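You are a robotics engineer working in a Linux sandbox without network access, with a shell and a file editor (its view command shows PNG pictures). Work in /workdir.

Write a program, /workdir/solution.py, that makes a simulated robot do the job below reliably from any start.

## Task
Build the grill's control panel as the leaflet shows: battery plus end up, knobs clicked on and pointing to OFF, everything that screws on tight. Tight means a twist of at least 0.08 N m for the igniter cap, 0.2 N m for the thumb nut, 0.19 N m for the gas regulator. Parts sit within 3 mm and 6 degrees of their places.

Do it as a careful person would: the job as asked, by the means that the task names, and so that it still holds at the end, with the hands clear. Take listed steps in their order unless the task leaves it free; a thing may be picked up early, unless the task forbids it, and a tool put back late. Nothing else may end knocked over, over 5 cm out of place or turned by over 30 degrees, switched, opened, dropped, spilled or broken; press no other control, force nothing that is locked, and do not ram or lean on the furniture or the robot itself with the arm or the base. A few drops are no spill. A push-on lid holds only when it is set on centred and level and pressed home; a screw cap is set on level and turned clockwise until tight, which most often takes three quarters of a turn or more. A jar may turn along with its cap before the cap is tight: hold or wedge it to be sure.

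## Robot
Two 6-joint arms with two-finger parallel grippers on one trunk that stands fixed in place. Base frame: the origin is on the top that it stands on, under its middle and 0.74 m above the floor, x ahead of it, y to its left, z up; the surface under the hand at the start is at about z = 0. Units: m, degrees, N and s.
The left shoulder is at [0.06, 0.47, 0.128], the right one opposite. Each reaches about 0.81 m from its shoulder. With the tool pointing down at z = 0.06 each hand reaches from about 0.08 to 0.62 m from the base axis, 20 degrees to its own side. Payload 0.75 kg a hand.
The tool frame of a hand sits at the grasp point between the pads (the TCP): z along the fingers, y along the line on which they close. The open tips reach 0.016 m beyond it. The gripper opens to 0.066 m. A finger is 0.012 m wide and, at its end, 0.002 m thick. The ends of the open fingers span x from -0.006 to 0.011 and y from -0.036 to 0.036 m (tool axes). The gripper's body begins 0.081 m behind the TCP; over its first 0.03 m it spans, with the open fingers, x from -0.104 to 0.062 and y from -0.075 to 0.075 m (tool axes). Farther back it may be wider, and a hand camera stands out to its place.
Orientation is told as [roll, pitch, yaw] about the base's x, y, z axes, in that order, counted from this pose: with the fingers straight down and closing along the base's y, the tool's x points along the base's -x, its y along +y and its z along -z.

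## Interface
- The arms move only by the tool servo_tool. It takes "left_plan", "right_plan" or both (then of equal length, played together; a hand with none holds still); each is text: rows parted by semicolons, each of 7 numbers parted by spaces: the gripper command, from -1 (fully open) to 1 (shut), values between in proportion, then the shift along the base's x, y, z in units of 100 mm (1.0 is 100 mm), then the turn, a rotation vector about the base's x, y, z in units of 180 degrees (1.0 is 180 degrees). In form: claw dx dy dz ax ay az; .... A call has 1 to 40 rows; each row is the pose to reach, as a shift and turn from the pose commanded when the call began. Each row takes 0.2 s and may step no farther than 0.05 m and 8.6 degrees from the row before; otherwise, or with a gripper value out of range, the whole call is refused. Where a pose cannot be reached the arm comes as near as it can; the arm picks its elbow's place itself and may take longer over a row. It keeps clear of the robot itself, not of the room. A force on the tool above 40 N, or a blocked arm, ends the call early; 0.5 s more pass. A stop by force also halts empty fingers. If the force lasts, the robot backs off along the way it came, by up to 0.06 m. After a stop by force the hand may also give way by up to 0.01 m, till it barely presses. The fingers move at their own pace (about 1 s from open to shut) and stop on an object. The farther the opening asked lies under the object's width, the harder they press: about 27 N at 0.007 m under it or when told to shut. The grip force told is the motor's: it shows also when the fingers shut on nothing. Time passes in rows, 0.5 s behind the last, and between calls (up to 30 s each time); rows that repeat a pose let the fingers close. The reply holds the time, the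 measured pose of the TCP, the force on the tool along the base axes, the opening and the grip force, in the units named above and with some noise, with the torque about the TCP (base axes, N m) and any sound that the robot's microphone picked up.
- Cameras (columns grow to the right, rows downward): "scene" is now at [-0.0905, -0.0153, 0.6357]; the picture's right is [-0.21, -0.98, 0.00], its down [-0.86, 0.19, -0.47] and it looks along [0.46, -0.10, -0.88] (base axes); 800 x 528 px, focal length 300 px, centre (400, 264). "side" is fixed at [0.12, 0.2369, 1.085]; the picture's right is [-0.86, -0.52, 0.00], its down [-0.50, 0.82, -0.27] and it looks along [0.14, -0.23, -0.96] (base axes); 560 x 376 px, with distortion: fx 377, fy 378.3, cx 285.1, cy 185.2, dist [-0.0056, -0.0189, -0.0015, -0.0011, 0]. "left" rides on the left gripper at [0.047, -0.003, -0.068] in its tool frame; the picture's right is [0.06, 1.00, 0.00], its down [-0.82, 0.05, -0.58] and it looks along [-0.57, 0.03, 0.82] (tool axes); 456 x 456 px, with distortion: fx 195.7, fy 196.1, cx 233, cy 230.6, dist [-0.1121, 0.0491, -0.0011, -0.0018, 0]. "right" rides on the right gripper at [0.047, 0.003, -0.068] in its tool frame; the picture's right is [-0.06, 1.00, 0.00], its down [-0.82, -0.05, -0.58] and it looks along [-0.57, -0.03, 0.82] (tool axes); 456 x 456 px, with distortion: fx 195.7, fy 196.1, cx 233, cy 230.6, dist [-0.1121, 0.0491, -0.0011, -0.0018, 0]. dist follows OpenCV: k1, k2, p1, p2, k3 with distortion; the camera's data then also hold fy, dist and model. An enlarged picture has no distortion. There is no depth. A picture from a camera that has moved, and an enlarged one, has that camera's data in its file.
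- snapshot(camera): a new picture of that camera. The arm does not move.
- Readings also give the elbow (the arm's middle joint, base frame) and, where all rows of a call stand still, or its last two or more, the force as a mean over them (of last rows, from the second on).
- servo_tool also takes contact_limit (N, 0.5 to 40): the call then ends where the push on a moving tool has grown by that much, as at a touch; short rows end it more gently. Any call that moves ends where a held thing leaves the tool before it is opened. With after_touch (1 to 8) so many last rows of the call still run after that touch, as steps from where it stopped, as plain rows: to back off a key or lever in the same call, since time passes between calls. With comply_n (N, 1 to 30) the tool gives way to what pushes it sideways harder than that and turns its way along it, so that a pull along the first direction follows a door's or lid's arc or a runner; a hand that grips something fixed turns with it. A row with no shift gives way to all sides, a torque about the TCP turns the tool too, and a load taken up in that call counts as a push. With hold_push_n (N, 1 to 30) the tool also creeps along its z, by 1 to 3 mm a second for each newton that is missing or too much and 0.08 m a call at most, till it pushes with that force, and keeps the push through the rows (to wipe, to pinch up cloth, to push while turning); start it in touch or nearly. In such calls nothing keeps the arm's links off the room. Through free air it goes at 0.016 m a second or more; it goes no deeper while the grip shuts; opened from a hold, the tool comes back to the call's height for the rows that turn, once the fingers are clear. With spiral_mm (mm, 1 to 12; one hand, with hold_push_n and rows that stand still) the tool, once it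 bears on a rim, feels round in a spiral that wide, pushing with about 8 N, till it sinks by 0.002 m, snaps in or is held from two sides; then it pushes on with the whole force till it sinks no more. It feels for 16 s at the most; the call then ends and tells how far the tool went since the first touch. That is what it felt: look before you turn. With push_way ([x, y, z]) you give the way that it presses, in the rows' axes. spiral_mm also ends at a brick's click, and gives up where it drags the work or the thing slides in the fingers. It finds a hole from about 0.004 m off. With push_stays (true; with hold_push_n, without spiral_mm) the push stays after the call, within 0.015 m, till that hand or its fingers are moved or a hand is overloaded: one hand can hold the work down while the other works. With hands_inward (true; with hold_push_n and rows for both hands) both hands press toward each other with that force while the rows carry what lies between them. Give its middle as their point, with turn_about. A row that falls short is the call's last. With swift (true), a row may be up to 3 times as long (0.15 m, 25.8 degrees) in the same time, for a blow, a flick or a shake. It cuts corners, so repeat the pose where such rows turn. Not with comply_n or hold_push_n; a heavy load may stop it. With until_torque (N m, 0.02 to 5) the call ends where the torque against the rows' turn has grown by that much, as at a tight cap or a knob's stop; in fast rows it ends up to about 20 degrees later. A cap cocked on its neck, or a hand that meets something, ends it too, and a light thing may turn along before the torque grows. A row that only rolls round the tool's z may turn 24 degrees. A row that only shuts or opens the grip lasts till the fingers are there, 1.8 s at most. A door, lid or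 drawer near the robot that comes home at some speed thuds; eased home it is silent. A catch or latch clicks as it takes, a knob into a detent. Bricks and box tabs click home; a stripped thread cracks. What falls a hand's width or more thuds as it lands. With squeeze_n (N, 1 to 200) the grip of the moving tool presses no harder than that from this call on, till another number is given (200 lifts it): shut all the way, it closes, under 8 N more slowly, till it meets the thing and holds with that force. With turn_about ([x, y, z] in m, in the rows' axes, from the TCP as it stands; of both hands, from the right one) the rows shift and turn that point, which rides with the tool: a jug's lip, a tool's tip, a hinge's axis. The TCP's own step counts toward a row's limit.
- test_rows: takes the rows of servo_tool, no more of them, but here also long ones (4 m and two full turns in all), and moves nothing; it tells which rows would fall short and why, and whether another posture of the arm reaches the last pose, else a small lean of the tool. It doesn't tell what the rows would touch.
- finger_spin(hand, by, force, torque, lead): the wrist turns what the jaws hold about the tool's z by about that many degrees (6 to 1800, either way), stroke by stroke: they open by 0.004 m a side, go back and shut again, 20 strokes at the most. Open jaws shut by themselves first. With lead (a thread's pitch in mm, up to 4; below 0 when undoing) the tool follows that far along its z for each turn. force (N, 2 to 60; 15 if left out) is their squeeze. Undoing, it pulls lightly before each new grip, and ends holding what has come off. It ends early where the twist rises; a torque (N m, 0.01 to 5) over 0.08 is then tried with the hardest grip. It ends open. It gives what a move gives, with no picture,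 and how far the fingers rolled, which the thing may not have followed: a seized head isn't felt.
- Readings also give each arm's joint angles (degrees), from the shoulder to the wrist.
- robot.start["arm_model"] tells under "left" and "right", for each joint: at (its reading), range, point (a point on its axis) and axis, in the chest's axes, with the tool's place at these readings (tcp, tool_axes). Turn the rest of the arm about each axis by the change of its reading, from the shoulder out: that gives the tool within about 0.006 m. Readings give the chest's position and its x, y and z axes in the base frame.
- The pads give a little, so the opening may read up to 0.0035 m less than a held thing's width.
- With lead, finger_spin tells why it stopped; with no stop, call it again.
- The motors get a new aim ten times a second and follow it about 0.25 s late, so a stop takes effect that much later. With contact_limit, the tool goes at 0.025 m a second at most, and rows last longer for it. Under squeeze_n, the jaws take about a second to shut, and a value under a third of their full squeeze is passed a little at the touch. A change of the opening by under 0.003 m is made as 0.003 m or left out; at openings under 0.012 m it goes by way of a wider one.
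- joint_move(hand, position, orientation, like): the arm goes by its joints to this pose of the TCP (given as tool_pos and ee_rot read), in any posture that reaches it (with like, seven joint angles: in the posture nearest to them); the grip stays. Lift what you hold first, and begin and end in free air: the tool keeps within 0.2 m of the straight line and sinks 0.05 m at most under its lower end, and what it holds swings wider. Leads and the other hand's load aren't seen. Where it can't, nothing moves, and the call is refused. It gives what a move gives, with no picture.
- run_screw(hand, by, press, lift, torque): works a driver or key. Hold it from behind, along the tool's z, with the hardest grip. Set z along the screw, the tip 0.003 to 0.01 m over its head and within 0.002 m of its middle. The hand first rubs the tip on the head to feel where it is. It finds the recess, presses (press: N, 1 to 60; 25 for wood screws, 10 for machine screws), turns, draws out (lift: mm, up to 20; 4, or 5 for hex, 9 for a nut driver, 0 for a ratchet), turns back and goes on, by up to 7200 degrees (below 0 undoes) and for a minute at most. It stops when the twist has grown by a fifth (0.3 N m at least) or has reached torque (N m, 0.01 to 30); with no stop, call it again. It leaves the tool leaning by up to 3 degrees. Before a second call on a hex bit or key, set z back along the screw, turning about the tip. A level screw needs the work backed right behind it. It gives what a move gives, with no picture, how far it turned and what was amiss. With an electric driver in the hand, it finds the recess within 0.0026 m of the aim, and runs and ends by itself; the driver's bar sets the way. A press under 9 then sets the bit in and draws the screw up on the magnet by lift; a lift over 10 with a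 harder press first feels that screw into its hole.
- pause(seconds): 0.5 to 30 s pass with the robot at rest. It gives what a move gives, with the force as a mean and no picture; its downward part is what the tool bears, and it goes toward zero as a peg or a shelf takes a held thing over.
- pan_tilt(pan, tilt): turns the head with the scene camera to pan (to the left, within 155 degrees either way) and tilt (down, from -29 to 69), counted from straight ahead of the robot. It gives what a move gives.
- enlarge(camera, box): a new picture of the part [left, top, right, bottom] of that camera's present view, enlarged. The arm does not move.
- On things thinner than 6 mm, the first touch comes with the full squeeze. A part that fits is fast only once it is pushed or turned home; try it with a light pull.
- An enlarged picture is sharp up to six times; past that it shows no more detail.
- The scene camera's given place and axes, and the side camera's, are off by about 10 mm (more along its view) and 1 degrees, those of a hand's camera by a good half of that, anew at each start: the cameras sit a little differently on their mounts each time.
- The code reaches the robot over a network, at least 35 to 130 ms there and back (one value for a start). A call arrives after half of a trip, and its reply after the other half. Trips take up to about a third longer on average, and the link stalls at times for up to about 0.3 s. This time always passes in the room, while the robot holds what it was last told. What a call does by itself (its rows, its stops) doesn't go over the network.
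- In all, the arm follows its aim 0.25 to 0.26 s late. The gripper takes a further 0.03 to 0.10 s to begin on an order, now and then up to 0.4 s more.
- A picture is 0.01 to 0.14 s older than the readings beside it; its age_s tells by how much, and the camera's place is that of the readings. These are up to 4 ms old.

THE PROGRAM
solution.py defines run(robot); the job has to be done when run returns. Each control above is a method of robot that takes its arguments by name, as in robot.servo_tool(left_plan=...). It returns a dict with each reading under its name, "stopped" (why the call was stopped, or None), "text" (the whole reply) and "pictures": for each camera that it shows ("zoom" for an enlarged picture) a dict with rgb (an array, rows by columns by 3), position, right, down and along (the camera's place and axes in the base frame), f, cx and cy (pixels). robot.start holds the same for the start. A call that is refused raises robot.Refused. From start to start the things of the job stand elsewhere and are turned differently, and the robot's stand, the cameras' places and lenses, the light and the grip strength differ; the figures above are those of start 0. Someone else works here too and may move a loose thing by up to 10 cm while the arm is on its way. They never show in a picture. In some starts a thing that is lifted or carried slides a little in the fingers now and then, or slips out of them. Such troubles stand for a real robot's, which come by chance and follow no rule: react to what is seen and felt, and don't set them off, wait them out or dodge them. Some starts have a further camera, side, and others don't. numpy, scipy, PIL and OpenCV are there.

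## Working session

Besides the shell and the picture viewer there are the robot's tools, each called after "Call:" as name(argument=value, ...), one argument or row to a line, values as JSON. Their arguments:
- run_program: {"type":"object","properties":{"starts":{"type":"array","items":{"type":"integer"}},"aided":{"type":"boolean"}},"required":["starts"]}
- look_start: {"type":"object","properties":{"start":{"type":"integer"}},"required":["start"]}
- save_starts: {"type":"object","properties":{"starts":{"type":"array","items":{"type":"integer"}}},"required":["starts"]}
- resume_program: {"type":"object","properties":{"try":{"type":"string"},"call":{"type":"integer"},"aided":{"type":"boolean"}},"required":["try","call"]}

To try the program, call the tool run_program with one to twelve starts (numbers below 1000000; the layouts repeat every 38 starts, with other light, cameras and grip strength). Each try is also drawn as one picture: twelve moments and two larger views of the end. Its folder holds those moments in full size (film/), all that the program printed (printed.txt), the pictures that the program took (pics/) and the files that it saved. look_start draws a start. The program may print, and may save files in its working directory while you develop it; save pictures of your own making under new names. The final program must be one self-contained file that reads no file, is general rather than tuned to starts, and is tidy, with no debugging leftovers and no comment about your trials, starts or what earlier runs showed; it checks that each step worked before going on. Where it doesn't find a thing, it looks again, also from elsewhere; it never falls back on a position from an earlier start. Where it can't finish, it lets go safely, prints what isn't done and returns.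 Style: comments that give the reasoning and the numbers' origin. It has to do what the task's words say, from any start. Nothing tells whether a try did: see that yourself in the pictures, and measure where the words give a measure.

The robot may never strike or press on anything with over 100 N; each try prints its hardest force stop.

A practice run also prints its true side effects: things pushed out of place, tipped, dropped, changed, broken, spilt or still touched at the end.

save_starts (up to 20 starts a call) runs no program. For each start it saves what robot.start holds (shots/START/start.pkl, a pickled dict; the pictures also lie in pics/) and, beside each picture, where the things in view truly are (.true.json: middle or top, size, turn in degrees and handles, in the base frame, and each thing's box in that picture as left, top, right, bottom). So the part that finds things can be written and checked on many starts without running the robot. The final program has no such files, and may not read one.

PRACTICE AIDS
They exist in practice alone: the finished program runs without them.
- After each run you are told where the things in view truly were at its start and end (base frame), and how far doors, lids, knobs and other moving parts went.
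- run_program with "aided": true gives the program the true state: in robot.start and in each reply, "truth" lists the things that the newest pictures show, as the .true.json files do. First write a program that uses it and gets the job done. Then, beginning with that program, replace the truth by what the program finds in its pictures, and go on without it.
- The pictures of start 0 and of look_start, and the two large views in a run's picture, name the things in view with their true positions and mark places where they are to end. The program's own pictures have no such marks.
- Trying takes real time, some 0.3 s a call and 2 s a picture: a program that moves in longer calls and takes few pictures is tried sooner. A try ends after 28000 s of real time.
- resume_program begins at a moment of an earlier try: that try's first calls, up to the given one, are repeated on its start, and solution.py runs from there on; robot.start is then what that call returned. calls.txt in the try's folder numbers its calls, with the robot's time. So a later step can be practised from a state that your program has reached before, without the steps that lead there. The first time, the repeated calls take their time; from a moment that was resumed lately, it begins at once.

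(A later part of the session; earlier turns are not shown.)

```bash
cd /workdir && ls && wc -l src/*.py dev/h.py && cat src/p0_head.py src/p3_arm.py
```

```text
dev
pics
runs
shots
solution.py
src
start0
   92 src/p0_head.py
  338 src/p1_shape.py
  196 src/p2_things.py
  274 src/p3_arm.py
  113 src/p4_bench.py
  108 src/p5_survey.py
  155 src/p6_plan.py
  226 src/p7_job.py
   96 dev/h.py
 1598 total
"""Builds the grill's control panel."""
import functools
import itertools

import cv2
import numpy as np
from scipy.optimize import least_squares
from scipy.spatial import ConvexHull
from scipy.spatial.transform import Rotation

# Lengths are in millimetres and angles in degrees throughout; only the calls to the robot convert.
# A pose is a 4 x 4 matrix.

X, Y, Z = np.eye(3)


def unit(v):
    v = np.asarray(v, float)
    return v / np.maximum(np.linalg.norm(v, axis=-1, keepdims=True), 1e-12)


def pose(at=(0, 0, 0), turn=(0, 0, 0)):
    """The pose at a point, turned by a rotation vector or a rotation matrix."""
    T = np.eye(4)
    turn = np.asarray(turn, float)
    T[:3, :3] = turn if turn.ndim == 2 else cv2.Rodrigues(np.radians(turn))[0]
    T[:3, 3] = at
    return T


def inv(T):
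    return pose(-T[:3, :3].T @ T[:3, 3], T[:3, :3].T)


def carry(T, points):
    return np.asarray(points, float) @ T[:3, :3].T + T[:3, 3]


def turn_of(R):
    return Rotation.from_matrix(R[:3, :3]).as_rotvec(degrees=True)


def gap(A, B):
    """Shift and turn, in the outer axes, that take pose A to pose B."""
    return np.r_[B[:3, 3] - A[:3, 3], turn_of(B[:3, :3] @ A[:3, :3].T)]


def moved(T, step):
    """The inverse of gap: pose T after a shift, and a turn about its own origin."""
    return pose(T[:3, 3] + step[:3], pose(turn=step[3:])[:3, :3] @ T[:3, :3])


def shifted(T, shift):
    return pose(T[:3, 3] + shift, T[:3, :3])


def yaw_of(T):
    return np.degrees(np.arctan2(T[1, 0], T[0, 0]))


def angle_between(a, b):
    return np.degrees(np.arccos(np.clip(unit(a) @ unit(b), -1, 1)))


def swing(a, b):
    """The smallest turn that takes direction a to direction b."""
    return unit(np.cross(a, b)) * angle_between(a, b)


def wrap(angle, period=360.0):
    return (angle + period / 2) % period - period / 2


def length(v):
    return float(np.linalg.norm(v))


def corners(xs, ys, zs):
    return np.array(list(itertools.product(xs, ys, zs)), float)


def euler(order, angles):
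    return Rotation.from_euler(order, angles, degrees=True).as_matrix()


def spun(T, angle):
    """Pose T turned about its own z."""
    return T @ pose(turn=Z * angle)


class Setback(Exception):
    """A step did not go as planned; the text tells what was seen or felt."""


# ---------------------------------------------------------------------------------------------
# The arms
# ---------------------------------------------------------------------------------------------

# Link lengths and the forward set of the elbow, from the joints' places in robot.start["arm_model"].
UPPER_ARM, FOREARM, WRIST_TO_TCP, ELBOW_SET = 305.94, 300.0, 200.0, 11.31
FINGERS_DOWN = np.diag([-1.0, 1.0, -1.0])
OPEN = 66.0


def hand_pose(at, yaw, tilt=0.0):
    """The fingers pointing down, or tilted about the line on which they close."""
    return pose(at, euler("ZY", (yaw, tilt)) @ FINGERS_DOWN)


def camera_of(picture):
    u, _, v = np.linalg.svd(np.array([picture[key] for key in ("right", "down", "along")], float).T)
    return pose(1000 * np.asarray(picture["position"]), u @ v)


def enlarge(robot, name, lens, camera, points, border):
    """An enlarged picture that just holds the points, for a camera at the given pose."""
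    p = carry(inv(camera), points)
    flat = np.clip(p[:, :2] / np.maximum(p[:, 2:], 1.0), -1.6, 1.6)
    k1, k2 = lens.get("dist", (0.0, 0.0))[:2]
    r2 = np.square(flat).sum(1, keepdims=True)
    pixels = flat * (1 + k1 * r2 + k2 * r2 * r2) * lens["f"] + (lens["cx"], lens["cy"])
    size = np.array(lens["rgb"].shape[1::-1], float)
    low, high = np.clip(pixels.min(0), 0, size), np.clip(pixels.max(0), 0, size)
    half = size / 2 * np.clip(((high - low) / size).max() + border, 1 / 6, 1)
    middle = np.clip((low + high) / 2, half, size - half)
    box = [int(round(edge)) for edge in (*(middle - half), *(middle + half))]
    return robot.enlarge(camera=name, box=box)["pictures"]["zoom"]


class Arm:
    """One arm. It is steered in joint angles, since both of its faults are the joints':
    each lags behind its command by its friction, and each reads off by a fixed angle."""

    def __init__(self, robot, side):
        self.robot, self.side = robot, side
        start = robot.start
        self.shoulder = 1000 * (np.array(start["chest position"]) + start["arm_model"][side]["point"][1])
        # The waist meets the robot's body at 77 degrees inward and 65 outward (test_rows tells);
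        # at 30 the elbow is 8 mm from full stretch. The other limits are those of arm_model.
        inward = -1 if side == "left" else 1
        waist = sorted((76.5 * inward, -64.0 * inward))
        self.low = np.array([waist[0], -104, 30, -175, 12, -172], float)
        self.high = np.array([waist[1], 70, 178, 175, 126, 172], float)
        self.error = np.zeros(6)                # true angle minus reading
        self.claw = -1.0
        self.take(start)
        self.lag = self.slack(self.read)[0]     # command minus reading
        self.lens = start["pictures"][side]
        self.told_mount = inv(self.place(self.read)) @ camera_of(self.lens)
        self.mount = self.told_mount
        # At rest the arm points a little outward, where it hides nothing from the head's camera.
        self.rest = hand_pose((self.shoulder + (256, -45 * inward, 0)) * (1, 1, 0) + 260 * Z, -10 * inward)

    # Kinematics. Both work on one pose or on a stack of them.

    def place(self, q):
        q = np.asarray(q, float)
        fore = euler("ZY", np.stack([q[..., 0], q[..., 1] + q[..., 2]], -1))
        upper = euler("ZY", np.stack([q[..., 0], q[..., 1] + ELBOW_SET], -1))
        T = np.zeros(q.shape[:-1] + (4, 4))
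        T[..., :3, :3], T[..., 3, 3] = fore @ euler("ZYZ", q[..., 3:]), 1
        T[..., :3, 3] = (self.shoulder + UPPER_ARM * upper[..., 2] + FOREARM * fore[..., 2]
                         + WRIST_TO_TCP * T[..., :3, 2])
        return T

    def joints(self, T):
        """Joint angles for a tool pose; out of reach, the elbow comes out straight."""
        wrist = T[..., :3, 3] - WRIST_TO_TCP * T[..., :3, 2] - self.shoulder
        bend = np.arccos(np.clip(((wrist ** 2).sum(-1) - UPPER_ARM ** 2 - FOREARM ** 2)
                                 / (2 * UPPER_ARM * FOREARM), -1, 1))
        waist = np.arctan2(wrist[..., 1], wrist[..., 0])
        lean = (np.arctan2(np.hypot(wrist[..., 0], wrist[..., 1]), wrist[..., 2])
                - np.arctan2(FOREARM * np.sin(bend), UPPER_ARM + FOREARM * np.cos(bend)))
        R = np.swapaxes(euler("ZY", np.degrees(np.stack([waist, lean + bend], -1))), -1, -2) @ T[..., :3, :3]
        q = [waist, lean, bend, np.arctan2(R[..., 1, 2], R[..., 0, 2]),
             np.arccos(np.clip(R[..., 2, 2], -1, 1)), np.arctan2(R[..., 2, 1], -R[..., 2, 0])]
        return np.degrees(np.stack(q, -1)) + (0, -ELBOW_SET, ELBOW_SET, 0, 0, 0)

    @staticmethod
    def slack(q):
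        """Command minus reading that the arm's weight causes at each joint, and how far friction lets
        it vary either way. Both grow with the links' lever; the factors are fitted to measured moves."""
        upper, fore, hand = (np.sin(np.radians(a)) for a in
                             (q[..., 1] + ELBOW_SET, q[..., 1] + q[..., 2], q[..., 1] + q[..., 2] + q[..., 4]))
        shoulder, elbow, none = upper + 0.52 * fore + 0.31 * hand, fore + 0.43 * hand, 0 * hand
        sag = -np.stack([none, 0.94 * shoulder, 0.5 * elbow, none, 0.26 * hand, none], -1)
        return sag, np.array([0.06, 0.22, 0.2, 0.1, 0.12, 0.14]) + np.abs(sag) * (0, 0.4, 0.2, 0, 0, 0)

    def readings_for(self, T):
        return self.joints(T) - self.error

    @property
    def tool(self):
        """Where the tool truly is, as far as is known."""
        return self.place(self.read + self.error)

    def take(self, reply):
        turn = euler("xyz", reply[self.side + "_ee_rot"]) @ FINGERS_DOWN
        self.read = self.joints(pose(1000 * np.array(reply[self.side + "_tool_pos"]), turn))
        self.width = 1000 * reply[self.side + "_width"]
        self.squeeze = reply[self.side + "_finger_force"]
        self.reply = reply

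    def leeway(self, T):
        """The degrees left to the nearest joint limit, for one pose or a stack."""
        q = self.readings_for(T)
        # Rolled toward the forearm, the hand's bracket takes up about 20 degrees of the wrist's bend.
        bracket = 106 + np.maximum(0, 150 - np.abs(q[..., 5])) - q[..., 4]
        return np.minimum(np.minimum(q - self.low, self.high - q).min(-1), bracket)

    def within_reach(self, T):
        """Pose T, leaning out about the TCP no more than the arm needs to reach it."""
        if self.leeway(T) > 2:
            return T
        outward = unit((T[:3, 3] - self.shoulder) * (1, 1, 0))
        turns = Rotation.from_rotvec(np.outer(np.arange(0, 40, 0.5), np.cross(outward, Z)), degrees=True)
        leaning = np.tile(T, (len(turns), 1, 1))
        leaning[:, :3, :3] = turns.as_matrix() @ T[:3, :3]
        leeway = self.leeway(leaning)
        return leaning[np.argmax(leeway >= min(2, leeway.max() - 1))]

    # Motion

    def send(self, aims, **options):
        """Commands the tool through the aims, one to a row. False if the robot ended that early."""
        for first in range(0, len(aims), 40):
            rows, before = aims[first:first + 40], self.place(self.read + self.lag)
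            steps = [gap(before, aim) / np.repeat((100, 180), 3) for aim in rows]
            plan = ";".join(" ".join(f"{value:.5f}" for value in (self.claw, *step)) for step in steps)
            self.take(self.robot.servo_tool(**{self.side + "_plan": plan}, **options))
            self.lag = wrap(self.joints(rows[-1]) - self.read)
            if self.reply["stopped"] or any("out of reach" in key for key in self.reply):
                self.lag = np.zeros(6)
                return False
        return True

    def follow(self, path, stride=45.0, turn=8.0, pressing=False, **options):
        """Runs along finely spaced joint readings, each command led by the joint's play."""
        sag, play = self.slack(path)
        leads = [np.clip(self.lag - sag[0], -play[0], play[0])]
        for step, limit in zip(np.diff(np.vstack([self.read, path]), axis=0), play):
            leads.append(np.clip(leads[-1] + 4 * step, -limit, limit))
        lags = sag + leads[1:]
        aims = self.place(np.vstack([self.read + self.lag, path + lags]))
        moves = np.array([gap(a, b) for a, b in zip(aims, aims[1:])])
        # A row goes a stride or a turn at most; the first and the last are short, so nothing jerks.
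        cost = np.r_[0, np.cumsum(np.maximum(np.linalg.norm(moves[:, :3], axis=1) / stride,
                                             np.linalg.norm(moves[:, 3:], axis=1) / turn))]
        total = cost[-1]
        marks = [*np.linspace(0.5, total - 0.5, int(total) + 1), total - 0.12] if total > 1 else [0.8 * total]
        rows = []
        for at in np.interp([*marks, total], cost, np.arange(len(cost))):
            index = min(int(at), len(moves) - 1)
            rows.append(moved(aims[index], moves[index] * (at - index)))
        done = self.send(rows, **options)
        if done and not pressing:
            self.lag = lags[-1]
        return done

    def line(self, A, B):
        step = gap(A, B)
        count = int(max(length(step[:3]) / 4, length(step[3:]) / 1.5)) + 1
        return self.readings_for(np.array([moved(A, step * (k + 1) / count) for k in range(count)]))

    def sweep(self, A, B):
        """The way by the joints, which keeps inside their limits, levelled where the reach allows."""
        start, goal = self.readings_for(A), self.readings_for(B)
        share = np.linspace(0, 1, int(np.abs(goal - start).max()) + 3)[1:]
        path = start + share[:, None] * (goal - start)
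        poses = self.place(path + self.error)
        poses[:, 2, 3] = A[2, 3] + share * (B[2, 3] - A[2, 3])
        return self.readings_for(poses) if self.leeway(poses).min() > self.leeway(np.array([A, B])).min().clip(max=6) - 1 else path

    def run(self, path, **options):
        if not self.follow(path, **options):
            raise Setback(f"the {self.side} arm fell short: {self.reply['stopped'] or 'out of reach'}")

    def go(self, T, within=None, **options):
        """Moves in a straight line; with a tolerance, corrects until the readings agree."""
        self.run(self.line(self.tool, T), **options)
        for _ in range(4 if within else 0):
            miss = gap(self.tool, T)
            if length(miss[:2]) < within and abs(miss[2]) < 1.5 * within and length(miss[3:]) < within:
                break
            self.run(self.line(self.tool, T))

    def roll(self, to, turn=22.0, **options):
        """Rolls the hand about its own axis to a reading of the last joint. False if it stopped before."""
        command = self.read + self.lag
        rolls = np.linspace(command[5], to, int(abs(to - command[5]) / turn) + 2)[1:]
        return self.send([self.place(np.r_[command[:5], roll]) for roll in rolls], **options)

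    def push(self, force, **options):
        """Presses straight down with a force; the robot takes the push back when the call ends."""
        self.send([self.place(self.read + self.lag)] * 5, hold_push_n=force, push_way=[0, 0, -1], **options)
        self.lag = self.slack(self.read)[0]

    def relax(self):
        """Takes the command back to where the arm is, so that it no longer presses."""
        self.follow(self.read[None])

    def grip(self, width, **options):
        self.claw, lag = float(np.clip(1 - 2 * width / OPEN, -1, 1)), self.lag
        self.send([self.place(self.read + lag)], **options)
        self.lag = lag

    # The hand's camera

    def look(self, points, border=0.1):
        picture = enlarge(self.robot, self.side, self.lens, self.tool @ self.mount, points, border)
        return View(picture, self.tool @ self.mount)

    def upper_arm(self):
        shape = Shape()
        elbow = self.shoulder + UPPER_ARM * euler("ZY", (self.read[0], self.read[1]))[:, 2]
        shape.block(np.vstack([end + corners(*[(-28, 28)] * 3) for end in (self.shoulder, elbow)]))
        return shape

    def fingers(self):
        """The fingers as something that hides what is behind them."""
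        return fingers_shape(round(self.width)), self.tool, 1.5

    def find_camera(self):
        """Finds how the camera truly sits on the hand, from where the fingers show at three openings."""
        views, shapes = [], []
        for width in (33, 50, OPEN):
            self.grip(width)
            views.append(self.look(carry(self.tool, corners((-10, 15), (-45, 45), (-25, 16))), border=0.05))
            views[-1].camera = self.told_mount
            shapes.append(fingers_shape(self.width))
        fits = []
        for ahead in (0, -10, 10, -20, 20):
            T = locate(shapes[0], [pose(self.told_mount[:3, 2] * ahead)], views[0], 20, (8, 8, 8, 0.6, 0.6, 0.6)).T
            fits.append(fit(shapes, T, views, (8, 8, 8, 0.6, 0.6, 0.6), expected=pose()))
        best = max(fits, key=lambda each: each.support)
        if best.support < 0.7:
            raise Setback(f"the {self.side} camera does not show its fingers clearly")
        self.mount = inv(best.T) @ self.told_mount


class Head:
    """The scene camera."""

    def __init__(self, robot):
        self.robot = robot
        self.lens = robot.start["pictures"]["scene"]
        self.told = camera_of(self.lens)
        self.mount = pose()         # the true pose of the camera within the one that is told

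    def look(self, points, border=0.02):
        camera = self.told @ self.mount
        p = carry(inv(camera), points)
        if (np.abs(p[:, :2]) * self.lens["f"] > 0.92 * p[:, 2:] * (self.lens["cx"], self.lens["cy"])).any():
            x, y, z = np.mean(points, axis=0) - camera[:3, 3]
            self.robot.pan_tilt(pan=float(np.degrees(np.arctan2(y, x))),
                                tilt=float(min(np.degrees(np.arctan2(-z, np.hypot(x, y))), 68)))
            camera = camera_of(self.robot.snapshot(camera="scene")["pictures"]["scene"]) @ self.mount
        picture = enlarge(self.robot, "scene", self.lens, camera, points, border)
        self.told = camera_of(picture)
        return View(picture, self.told @ self.mount)

    def find_camera(self, view, shape, known, seen):
        """Finds how the camera truly sits, from a thing at a known pose that a view showed at another."""
        from_camera = Shape().add(shape, inv(view.camera) @ known)
        found = fit(from_camera, seen @ inv(known) @ view.camera, [view], (10, 10, 10, 1, 1, 1), expected=view.camera)
        self.mount = self.mount @ inv(found.T) @ view.camera
```

```bash
cd /workdir && cat src/p7_job.py dev/h.py
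```

```text
# ---------------------------------------------------------------------------------------------
# Handling the parts
# ---------------------------------------------------------------------------------------------

LOOK_HEIGHT = 102.0         # a part's foot passes over the finished work at this height


class Job:
    def __init__(self, robot):
        self.robot = robot
        self.bench = Bench(robot)
        self.planner = Planner(self.bench)
        self.survey = Survey(self.bench)
        self.arm = self.grip = self.thing = None        # the hand at work, its grip and its part
        self.hold = self.gripped = None                 # the part's pose in the tool's frame: now, and at first

    def travel(self, arm, goal):
        load = None if self.hold is None else Shape().add(self.thing.kind.shape, self.hold)
        # A way that ends a few millimetres short of its course is simply taken up again from there.
        if not arm.follow(self.planner.route(arm, arm.tool, goal, load, but=self.thing)):
            if arm.reply["stopped"]:
                raise Setback(f"the {arm.side} arm stopped: {arm.reply['stopped']}")
            arm.run(self.planner.route(arm, arm.tool, goal, load, but=self.thing))

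    def park(self, arm):
        if length(gap(arm.tool, arm.rest)) > 30:
            self.travel(arm, arm.rest)

    # Looking

    def sight(self, reach):
        """Finds the part anew with the hand's camera, within reach of where it was."""
        thing, arm = self.thing, self.arm
        view = arm.look(carry(thing.T, thing.kind.shape.bounds(reach)), border=0.03)
        others = [arm.fingers()] + [(shape, T, 1) for shape, T in self.bench.scenery(but=thing)]
        found = locate(thing.kind.shape, [thing.T], view, reach, (8, 8, 2, 0.7, 0.7, 6), others)
        if found.support < 0.55:
            raise Setback(f"the {thing.kind.name} is not where it was")
        thing.T = found.T

    def sight_held(self):
        """Finds how the part sits in the fingers. All of this is reckoned in the tool's frame."""
        arm, shape = self.arm, self.thing.kind.shape
        view = arm.look(carry(arm.tool @ self.hold, shape.bounds(8)), border=0.03)
        view.camera, fingers = arm.mount, [(fingers_shape(round(arm.width)), pose(), 1.5)]
        # A picture tells little along its line of sight, so the pose that it was gripped at weighs in.
        found = fit(shape, self.hold, [view], (0.7, 0.3, 0.7, 0.5, 0.5, 0.7), fingers, (8, 5, 3, 2), self.gripped)
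        if found.support < 0.5:
            raise Setback(f"the {self.thing.kind.name} does not show in the fingers")
        self.hold = found.T

    def sight_work(self, seat):
        """The manifold's pose as the hand's camera sees it around a seat, and the picture."""
        arm, reach, expected = self.arm, max(70, self.thing.kind.radius + 20), self.bench.manifold
        view = arm.look(carry(expected @ seat, corners((-reach, reach), (-45, 45), (-20, 30))), border=0.03)
        found = locate(self.bench.work, [expected], view, 10, (4, 4, 3, 0.4, 0.4, 0.7), self.in_the_way())
        if found.support < 0.45:
            raise Setback("the manifold is not where it was")
        return found.T, view

    def in_the_way(self):
        held = self.thing.T if self.hold is None else self.arm.tool @ self.hold
        return [self.arm.fingers(), (self.thing.kind.shape, held, 2)]

    def sight_seat(self, seat):
        """The pose that the part is to come to."""
        kind, mounted = self.thing.kind, self.bench.mounted
        work, _ = self.sight_work(seat)
        if kind.onto is None:
            return work @ seat
        # The part that it goes on has about a millimetre of play in its own seat.
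        host = min((each for each in mounted if each.kind is kind.onto), key=lambda each: length(gap(each.T, seat)[:2]))
        view = self.arm.look(carry(work @ host.T, host.kind.shape.bounds(8)), border=0.03)
        others = [(each.kind.shape, work @ each.T, 0.5) for each in mounted if each is not host]
        found = fit(host.kind.shape, work @ host.T, [view], (1, 1, 0.3, 0.3, 0.3, 0.3), self.in_the_way() + others)
        top = carry(found.T, Z * host.kind.height)
        return shifted(work @ seat, (top - carry(work @ seat, Z * (top - (work @ seat)[:3, 3])[2])) * (1, 1, 0))

    # Taking and setting down

    def pick(self, grip, thing, T):
        self.arm, self.grip, self.thing = grip.arm, grip, thing
        arm, thing.T = grip.arm, T
        for other in self.bench.arms:
            if other is not arm:
                self.park(other)
        arm.grip(grip.opening)
        self.travel(arm, shifted(T @ grip.G, Z * (grip.clear + 8)))
        self.sight(20)
        arm.go(shifted(thing.T @ grip.G, Z * grip.clear), within=2)
        arm.go(shifted(thing.T @ grip.G, Z * 5), stride=15)
        self.sight(6)
        arm.go(thing.T @ grip.G, within=1)
        arm.grip(0)
        self.hold = inv(arm.tool) @ thing.T
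        self.hold[1, 3] = 0         # the fingers centre it
        self.gripped = self.hold
        if abs(arm.width - grip.width) > 5:
            raise Setback(f"the fingers closed to {arm.width:.0f} mm on the {thing.kind.name}")
        arm.go(shifted(arm.tool, Z * 10), stride=10)
        self.sight_held()

    def release(self):
        """Opens the fingers and lifts them off the part."""
        arm, grip = self.arm, self.grip
        arm.relax()
        self.thing.T, self.hold = arm.tool @ self.hold, None
        arm.grip(min(grip.width + 10, OPEN))
        arm.go(arm.within_reach(shifted(arm.tool, Z * grip.clear)), stride=15)

    def set_down(self, T):
        arm = self.arm
        self.travel(arm, shifted(T, Z * 15) @ inv(self.hold))
        self.sight_held()
        arm.go(shifted(T, Z * 5) @ inv(self.hold))
        arm.go(shifted(T, Z * -2.5) @ inv(self.hold), stride=4, pressing=True)
        self.release()
        self.sight(10)

    # Mounting

    def align(self, seat):
        """Brings the part to just above the mouth of its seat; returns the seat's pose."""
        arm, kind = self.arm, self.thing.kind
        over = shifted(self.bench.manifold @ seat, Z * (LOOK_HEIGHT - seat[2, 3])) @ inv(self.hold)
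        # The part would hide its seat, so the look is taken with the part held aside.
        if kind is PANEL:
            aside = 60 * over[:3, 1] * np.sign(over[:3, 1] @ (arm.shoulder - over[:3, 3]))
        else:
            aside = -(kind.radius + 10) * unit(over[:3, 0] * (1, 1, 0))
        self.travel(arm, arm.within_reach(shifted(over, aside)))
        self.sight_held()
        place = self.sight_seat(seat)

        def tool_at(height):
            return arm.within_reach(shifted(place, Z * (kind.mouth + height)) @ inv(self.hold))

        top = tool_at(max(LOOK_HEIGHT - seat[2, 3] - kind.mouth, 9))
        arm.run(np.vstack([arm.line(arm.tool, top), arm.line(top, tool_at(9))]), stride=20)
        self.sight_held()
        for attempt in range(6):
            # Coming from above, all joints already lean on their friction the way they will go on.
            arm.run(np.vstack([arm.line(arm.tool, tool_at(9)), arm.line(tool_at(9), tool_at(3))]), stride=6)
            miss = gap(arm.tool @ self.hold, place)
            if length(miss[:2]) + abs(np.radians(miss[5])) * kind.radius * bool(kind.period) < 0.6 + 0.15 * attempt:
                break
        return place

    def height_over(self, place):
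        return (self.arm.tool @ self.hold - place)[2, 3]

    def lower(self, place):
        """Lowers the part toward its place; returns the height at which it stands then."""
        arm, height = self.arm, self.thing.kind.mouth
        # The arm gives about 1 mm to each newton, so an aim 9 mm below the part presses gently.
        while height > -4 and self.height_over(place) < height + 5:
            height = max(height - 9, -4)
            arm.go(shifted(place, Z * height) @ inv(self.hold), stride=4, pressing=True)
        return self.height_over(place)

    def mount(self, T):
        arm, thing, kind = self.arm, self.thing, self.thing.kind
        seat = inv(self.bench.manifold) @ T
        place = self.align(seat)
        if self.lower(place) > 2.5 and not kind.torque and not kind.clicks:
            arm.relax()
            arm.push(10, spiral_mm=3)
        if kind.torque:
            arm.take(self.robot.finger_spin(hand=arm.side, by=720, force=15, torque=1.3 * kind.torque, lead=2))
            arm.lag = arm.slack(arm.read)[0]
        elif kind.clicks:
            arm.relax()
            arm.push(20, spiral_mm=2)
        self.release()
        work, view = self.sight_work(seat)
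        found = fit(kind.shape, work @ seat, [view], (1.5, 1.5, 0.5, 0.5, 0.5, 4),
                    [arm.fingers(), (self.bench.work, work, 0.5)])
        self.bench.loose.remove(thing)
        thing.T = inv(work) @ found.T
        self.bench.mounted.append(thing)
        self.bench.work = Shape().add(self.bench.work, pose()).add(kind.shape, thing.T)

    def fill(self, kind, seat):
        while True:
            things = [thing for thing in self.bench.loose if thing.kind is kind]
            if not things:
                raise Setback(f"no {kind.name} is to be seen")
            thing, (cost, grip, start, end, final) = min(((thing, self.planner.plan(thing, seat)) for thing in things),
                                                         key=lambda each: each[1][0])
            if not np.isfinite(cost):
                raise Setback(f"no hand can take the {kind.name}")
            self.pick(grip, thing, start)
            if final:
                return self.mount(end)
            self.set_down(end)

    def prepare(self):
        self.bench.calibrate()
        self.bench.spot_leaflet()
        self.survey.run()

    def recover(self):
        """Lets go, clears the view and takes stock anew."""
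        arm = self.arm
        if self.hold is not None:
            self.release()
        for arm in self.bench.arms:
            self.park(arm)
        self.bench.check_manifold()
        self.survey.run()

    def run(self):
        self.prepare()
        setbacks = 0
        while len(self.bench.mounted) < len(STEPS):
            try:
                self.fill(*STEPS[len(self.bench.mounted)])
            except Setback:
                setbacks += 1
                if setbacks > 2 or self.hold is not None:
                    raise
                self.recover()
        for arm in self.bench.arms:
            self.park(arm)
# dev harness: logs to log.txt, keeps fitted views in views/, prints a short summary
import os,sys,time,pickle,traceback,json
np.set_printoptions(precision=1,suppress=True,linewidth=200)
_log=open('log.txt','w'); os.makedirs('views',exist_ok=True); _S=dict(n=0,calls=0,truth={},job=None,last=None,cmd={},depth=0)
_NAME={'gas valve':'valve','knob bezel':'bezel','burner knob':'knob','thumb nut':'thumb nut','spark igniter':'igniter','igniter battery':'battery','front panel':'panel','igniter cap':'igniter cap','gas regulator':'regulator','gas manifold':'manifold'}
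_CFG=json.load(open('/workdir/dev/cfg.json'))
def L(*a): print(f"[{_S['calls']}]",*[round(x,2) if isinstance(x,float) else x for x in a],file=_log,flush=True)
def _read(r,s): return pose(1000*np.array(r[s+'_tool_pos']),euler('xyz',r[s+'_ee_rot'])@FINGERS_DOWN)
class _Rob:
    def __init__(s,r,start): s.r=r; s.start=start; s.Refused=r.Refused
    def __getattr__(s,n):
        f=getattr(s.r,n)
        def call(**k):
            _S['calls']+=1; r=f(**k); _S['last']=r
            if r.get('truth'): _S['truth']=r['truth']
            std=('time_s','left_','right_','chest','head','text','pictures','stopped','truth')
            ex={a:b for a,b in r.items() if not a.startswith(std) and 'joints allow' not in a}
            if r.get('stopped') or (ex and n not in('enlarge','snapshot')) or n=='finger_spin': L('  !',n,{a:b for a,b in k.items() if 'plan' not in a},r.get('stopped'),ex)
            for sd in ('left','right'):
                if n=='servo_tool' and sd+'_plan' in k:
                    row=np.array(k[sd+'_plan'].split(';')[-1].split(),float)[1:]*np.repeat((100,180),3)
                    c=_S['cmd'][sd]=moved(_S['cmd'].get(sd,_read(s.start,sd)),row)
                    L('   c',sd[0],k[sd+'_plan'].count(';')+1,'at',_read(r,sd)[:3,3],'cmd-read',gap(_read(r,sd),c),'F',np.array(r[sd+'_ft_force']),'w',r[sd+'_width']*1000,'el',r[sd+'_joint angles'][3])
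            return r
        return call
def _true(name,near):
    c=[t for t in _S['truth'] if _NAME.get(t['name'])==name]
    if not c: return None
    return min(c,key=lambda t:length(np.array(t['centre'][:2])*1000-near[:2]))
def _rel():
    j=_S['job']; th=j.thing
    if th is None: return ''
    T=th.T if j.hold is None else j.arm.tool@j.hold
    if th in j.bench.mounted: T=j.bench.manifold@T
    t=_true(th.kind.name,T[:3,3]); m=_true('manifold',T[:3,3])
    if not t: return ''
    M=pose((m['centre'][0]*1000,m['centre'][1]*1000,0),Z*m['yaw']) if m else j.bench.manifold
    return f"TRUE {carry(inv(M),np.array(t['centre'])*1000)} foot {t['foot_top_z'][0]*1000:.0f} yaw {wrap(t['yaw']-yaw_of(M)):.0f} tilt {t['tilt']}"
def _keep(who,shape,guess,view,f,others):
    _S['n']+=1; L(f'   v{_S["n"]} {who} sup',f.support,f.count,'moved',gap(guess,f.T))
    p,t,_=view.outline(shape,f.T,others); px,n=view.across(f.T,p,t) if len(p) else (np.zeros((0,2)),)*2
    ok=np.zeros(0,bool)
    if len(p): off,cl=view.find_edges(px,n,2); ok=(abs(off)<1.6)&(cl>.25)
    j=_S['job']; hand=j.arm and j.arm.tool
    cv2.imwrite(f'views/{_S["n"]}.jpg',view.rgb[...,::-1],[cv2.IMWRITE_JPEG_QUALITY,93])
    pickle.dump(dict(who=who,px=px.astype(np.float32),ok=ok,T=f.T,guess=guess,camera=view.camera,f=view.f,cx=view.centre[0]+.5,cy=view.centre[1]+.5,kind=j.thing and j.thing.kind.name,tool=hand,width=j.arm and j.arm.width,sup=f.support,
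        mounted=[(t.kind.name,t.T) for t in j.bench.mounted]),open(f'views/{_S["n"]}.pkl','wb'))
_locate,_fit=locate,fit
_QUIET=('identify','calibrate','find_camera','<genexpr>','<listcomp>','<lambda>')
def locate(shape,guesses,view,reach,spread,others=(),**k):
    f=_locate(shape,guesses,view,reach,spread,others,**k); who=sys._getframe(1).f_code.co_name
    if who not in _QUIET: _keep(who,shape,guesses[0],view,f,others)
    return f
def fit(shape,T,views,spread,others=(),*a,**k):
    f=_fit(shape,T,views,spread,others,*a,**k); who=sys._getframe(1).f_code.co_name
    if who not in _QUIET: _keep(who,shape,T,views[0],f,others)
    return f
def _wrap(cls,name,before=None,after=None):
    f=getattr(cls,name)
    def g(s,*a,**k):
        if before: L(*before(s,*a,**k))
        r=f(s,*a,**k)
        if after: L(*after(s,r,*a,**k))
        return r
    setattr(cls,name,g)
def _force(j): return np.array(j.arm.reply[j.arm.side+'_ft_force'])
_KINDS={k.name:k for k in LEAFLET_ORDER+[STAND]}
def _save(j):
    b=j.bench; st={k:v for k,v in j.robot.start.items()}
    pickle.dump(dict(start=st,calls=_S['calls'],cmd=_S['cmd'],manifold=b.manifold,leaflet=b.leaflet,loose=[(t.kind.name,t.T) for t in b.loose],mounted=[(t.kind.name,t.T) for t in b.mounted],
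      arms=[{k:getattr(a,k) for k in('lag','error','claw','read','width','mount')} for a in b.arms],head=(b.head.told,b.head.mount),wood=getattr(j.survey,'wood',None)),open(f'state{len(b.mounted)}.pkl','wb'))
    return ('STATE',len(b.mounted),'t',_S['last'].get('time_s'))
def _load(robot,path):
    d=pickle.load(open(path,'rb')); j=Job(_Rob(robot,d['start'])); b=j.bench; _S.update(calls=d['calls'],cmd=d['cmd'])
    b.manifold,b.leaflet=d['manifold'],d['leaflet']; b.loose=[Thing(_KINDS[n],T) for n,T in d['loose']]; b.mounted=[Thing(_KINDS[n],T) for n,T in d['mounted']]
    for t in b.mounted: b.work=Shape().add(b.work,pose()).add(t.kind.shape,t.T)
    for a,v in zip(b.arms,d['arms']): a.__dict__.update(v)
    b.head.told,b.head.mount=d['head']; j.survey.wood=d['wood']; j.prepare=lambda:None
    return j
_wrap(Job,'pick',lambda s,g,t,T:('PICK',t.kind.name,g.arm.side,'tilt',g.tilt,'w',g.width,T[:2,3],'q',g.arm.joints(T@g.G)),lambda s,r,g,t,T:(' picked w',s.arm.width,'F',s.arm.squeeze,'hold-nominal',gap(inv(g.G),s.hold)))
_wrap(Job,'set_down',lambda s,T:('SETDOWN',T[:2,3]),lambda s,r,T:(' set',gap(T,s.thing.T)))
_wrap(Job,'align',lambda s,seat:(' ALIGN',seat[:3,3],'q',s.arm.joints(s.bench.manifold@seat@inv(s.hold))),lambda s,r,seat:(' aligned',gap(r,s.arm.tool@s.hold),'hold-nominal',gap(inv(s.grip.G),s.hold),_rel()))
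_wrap(Job,'lower',None,lambda s,r,p,*a:(' lowered',r,gap(p,s.arm.tool@s.hold),'F',_force(s)))
_wrap(Arm,'push',None,lambda s,r,f,**k:(' pushed z',s.tool[2,3],'F',_force(_S['job'])))
_wrap(Job,'mount',None,lambda s,r,T:(' MOUNTED',s.thing.kind.name,gap(inv(s.bench.manifold)@T,s.thing.T),_rel()))
_wrap(Job,'fill',None,lambda s,r,*a:_save(s))
_wrap(Job,'prepare',None,lambda s,r,*a:_save(s))
_wrap(Survey,'run',None,lambda s,r:('SURVEY',[(t.kind.name,*t.T[:2,3].round().astype(int).tolist()) for t in s.bench.loose]))
_init=Setback.__init__
def _sb(s,m): _init(s,m); L('SETBACK',m); print('!',_S['calls'],m)
Setback.__init__=_sb
def run(robot):
    j=_S['job']=_load(robot,_CFG['resume']) if robot.start.get('time_s')!=0 else Job(_Rob(robot,robot.start)); t0=time.process_time(); w0=time.time()
    try: j.run()
    except Exception: L(traceback.format_exc()); print(traceback.format_exc().splitlines()[-1])
    print('mounted',len(j.bench.mounted),'cpu',round(time.process_time()-t0),'wall',round(time.time()-w0))
```

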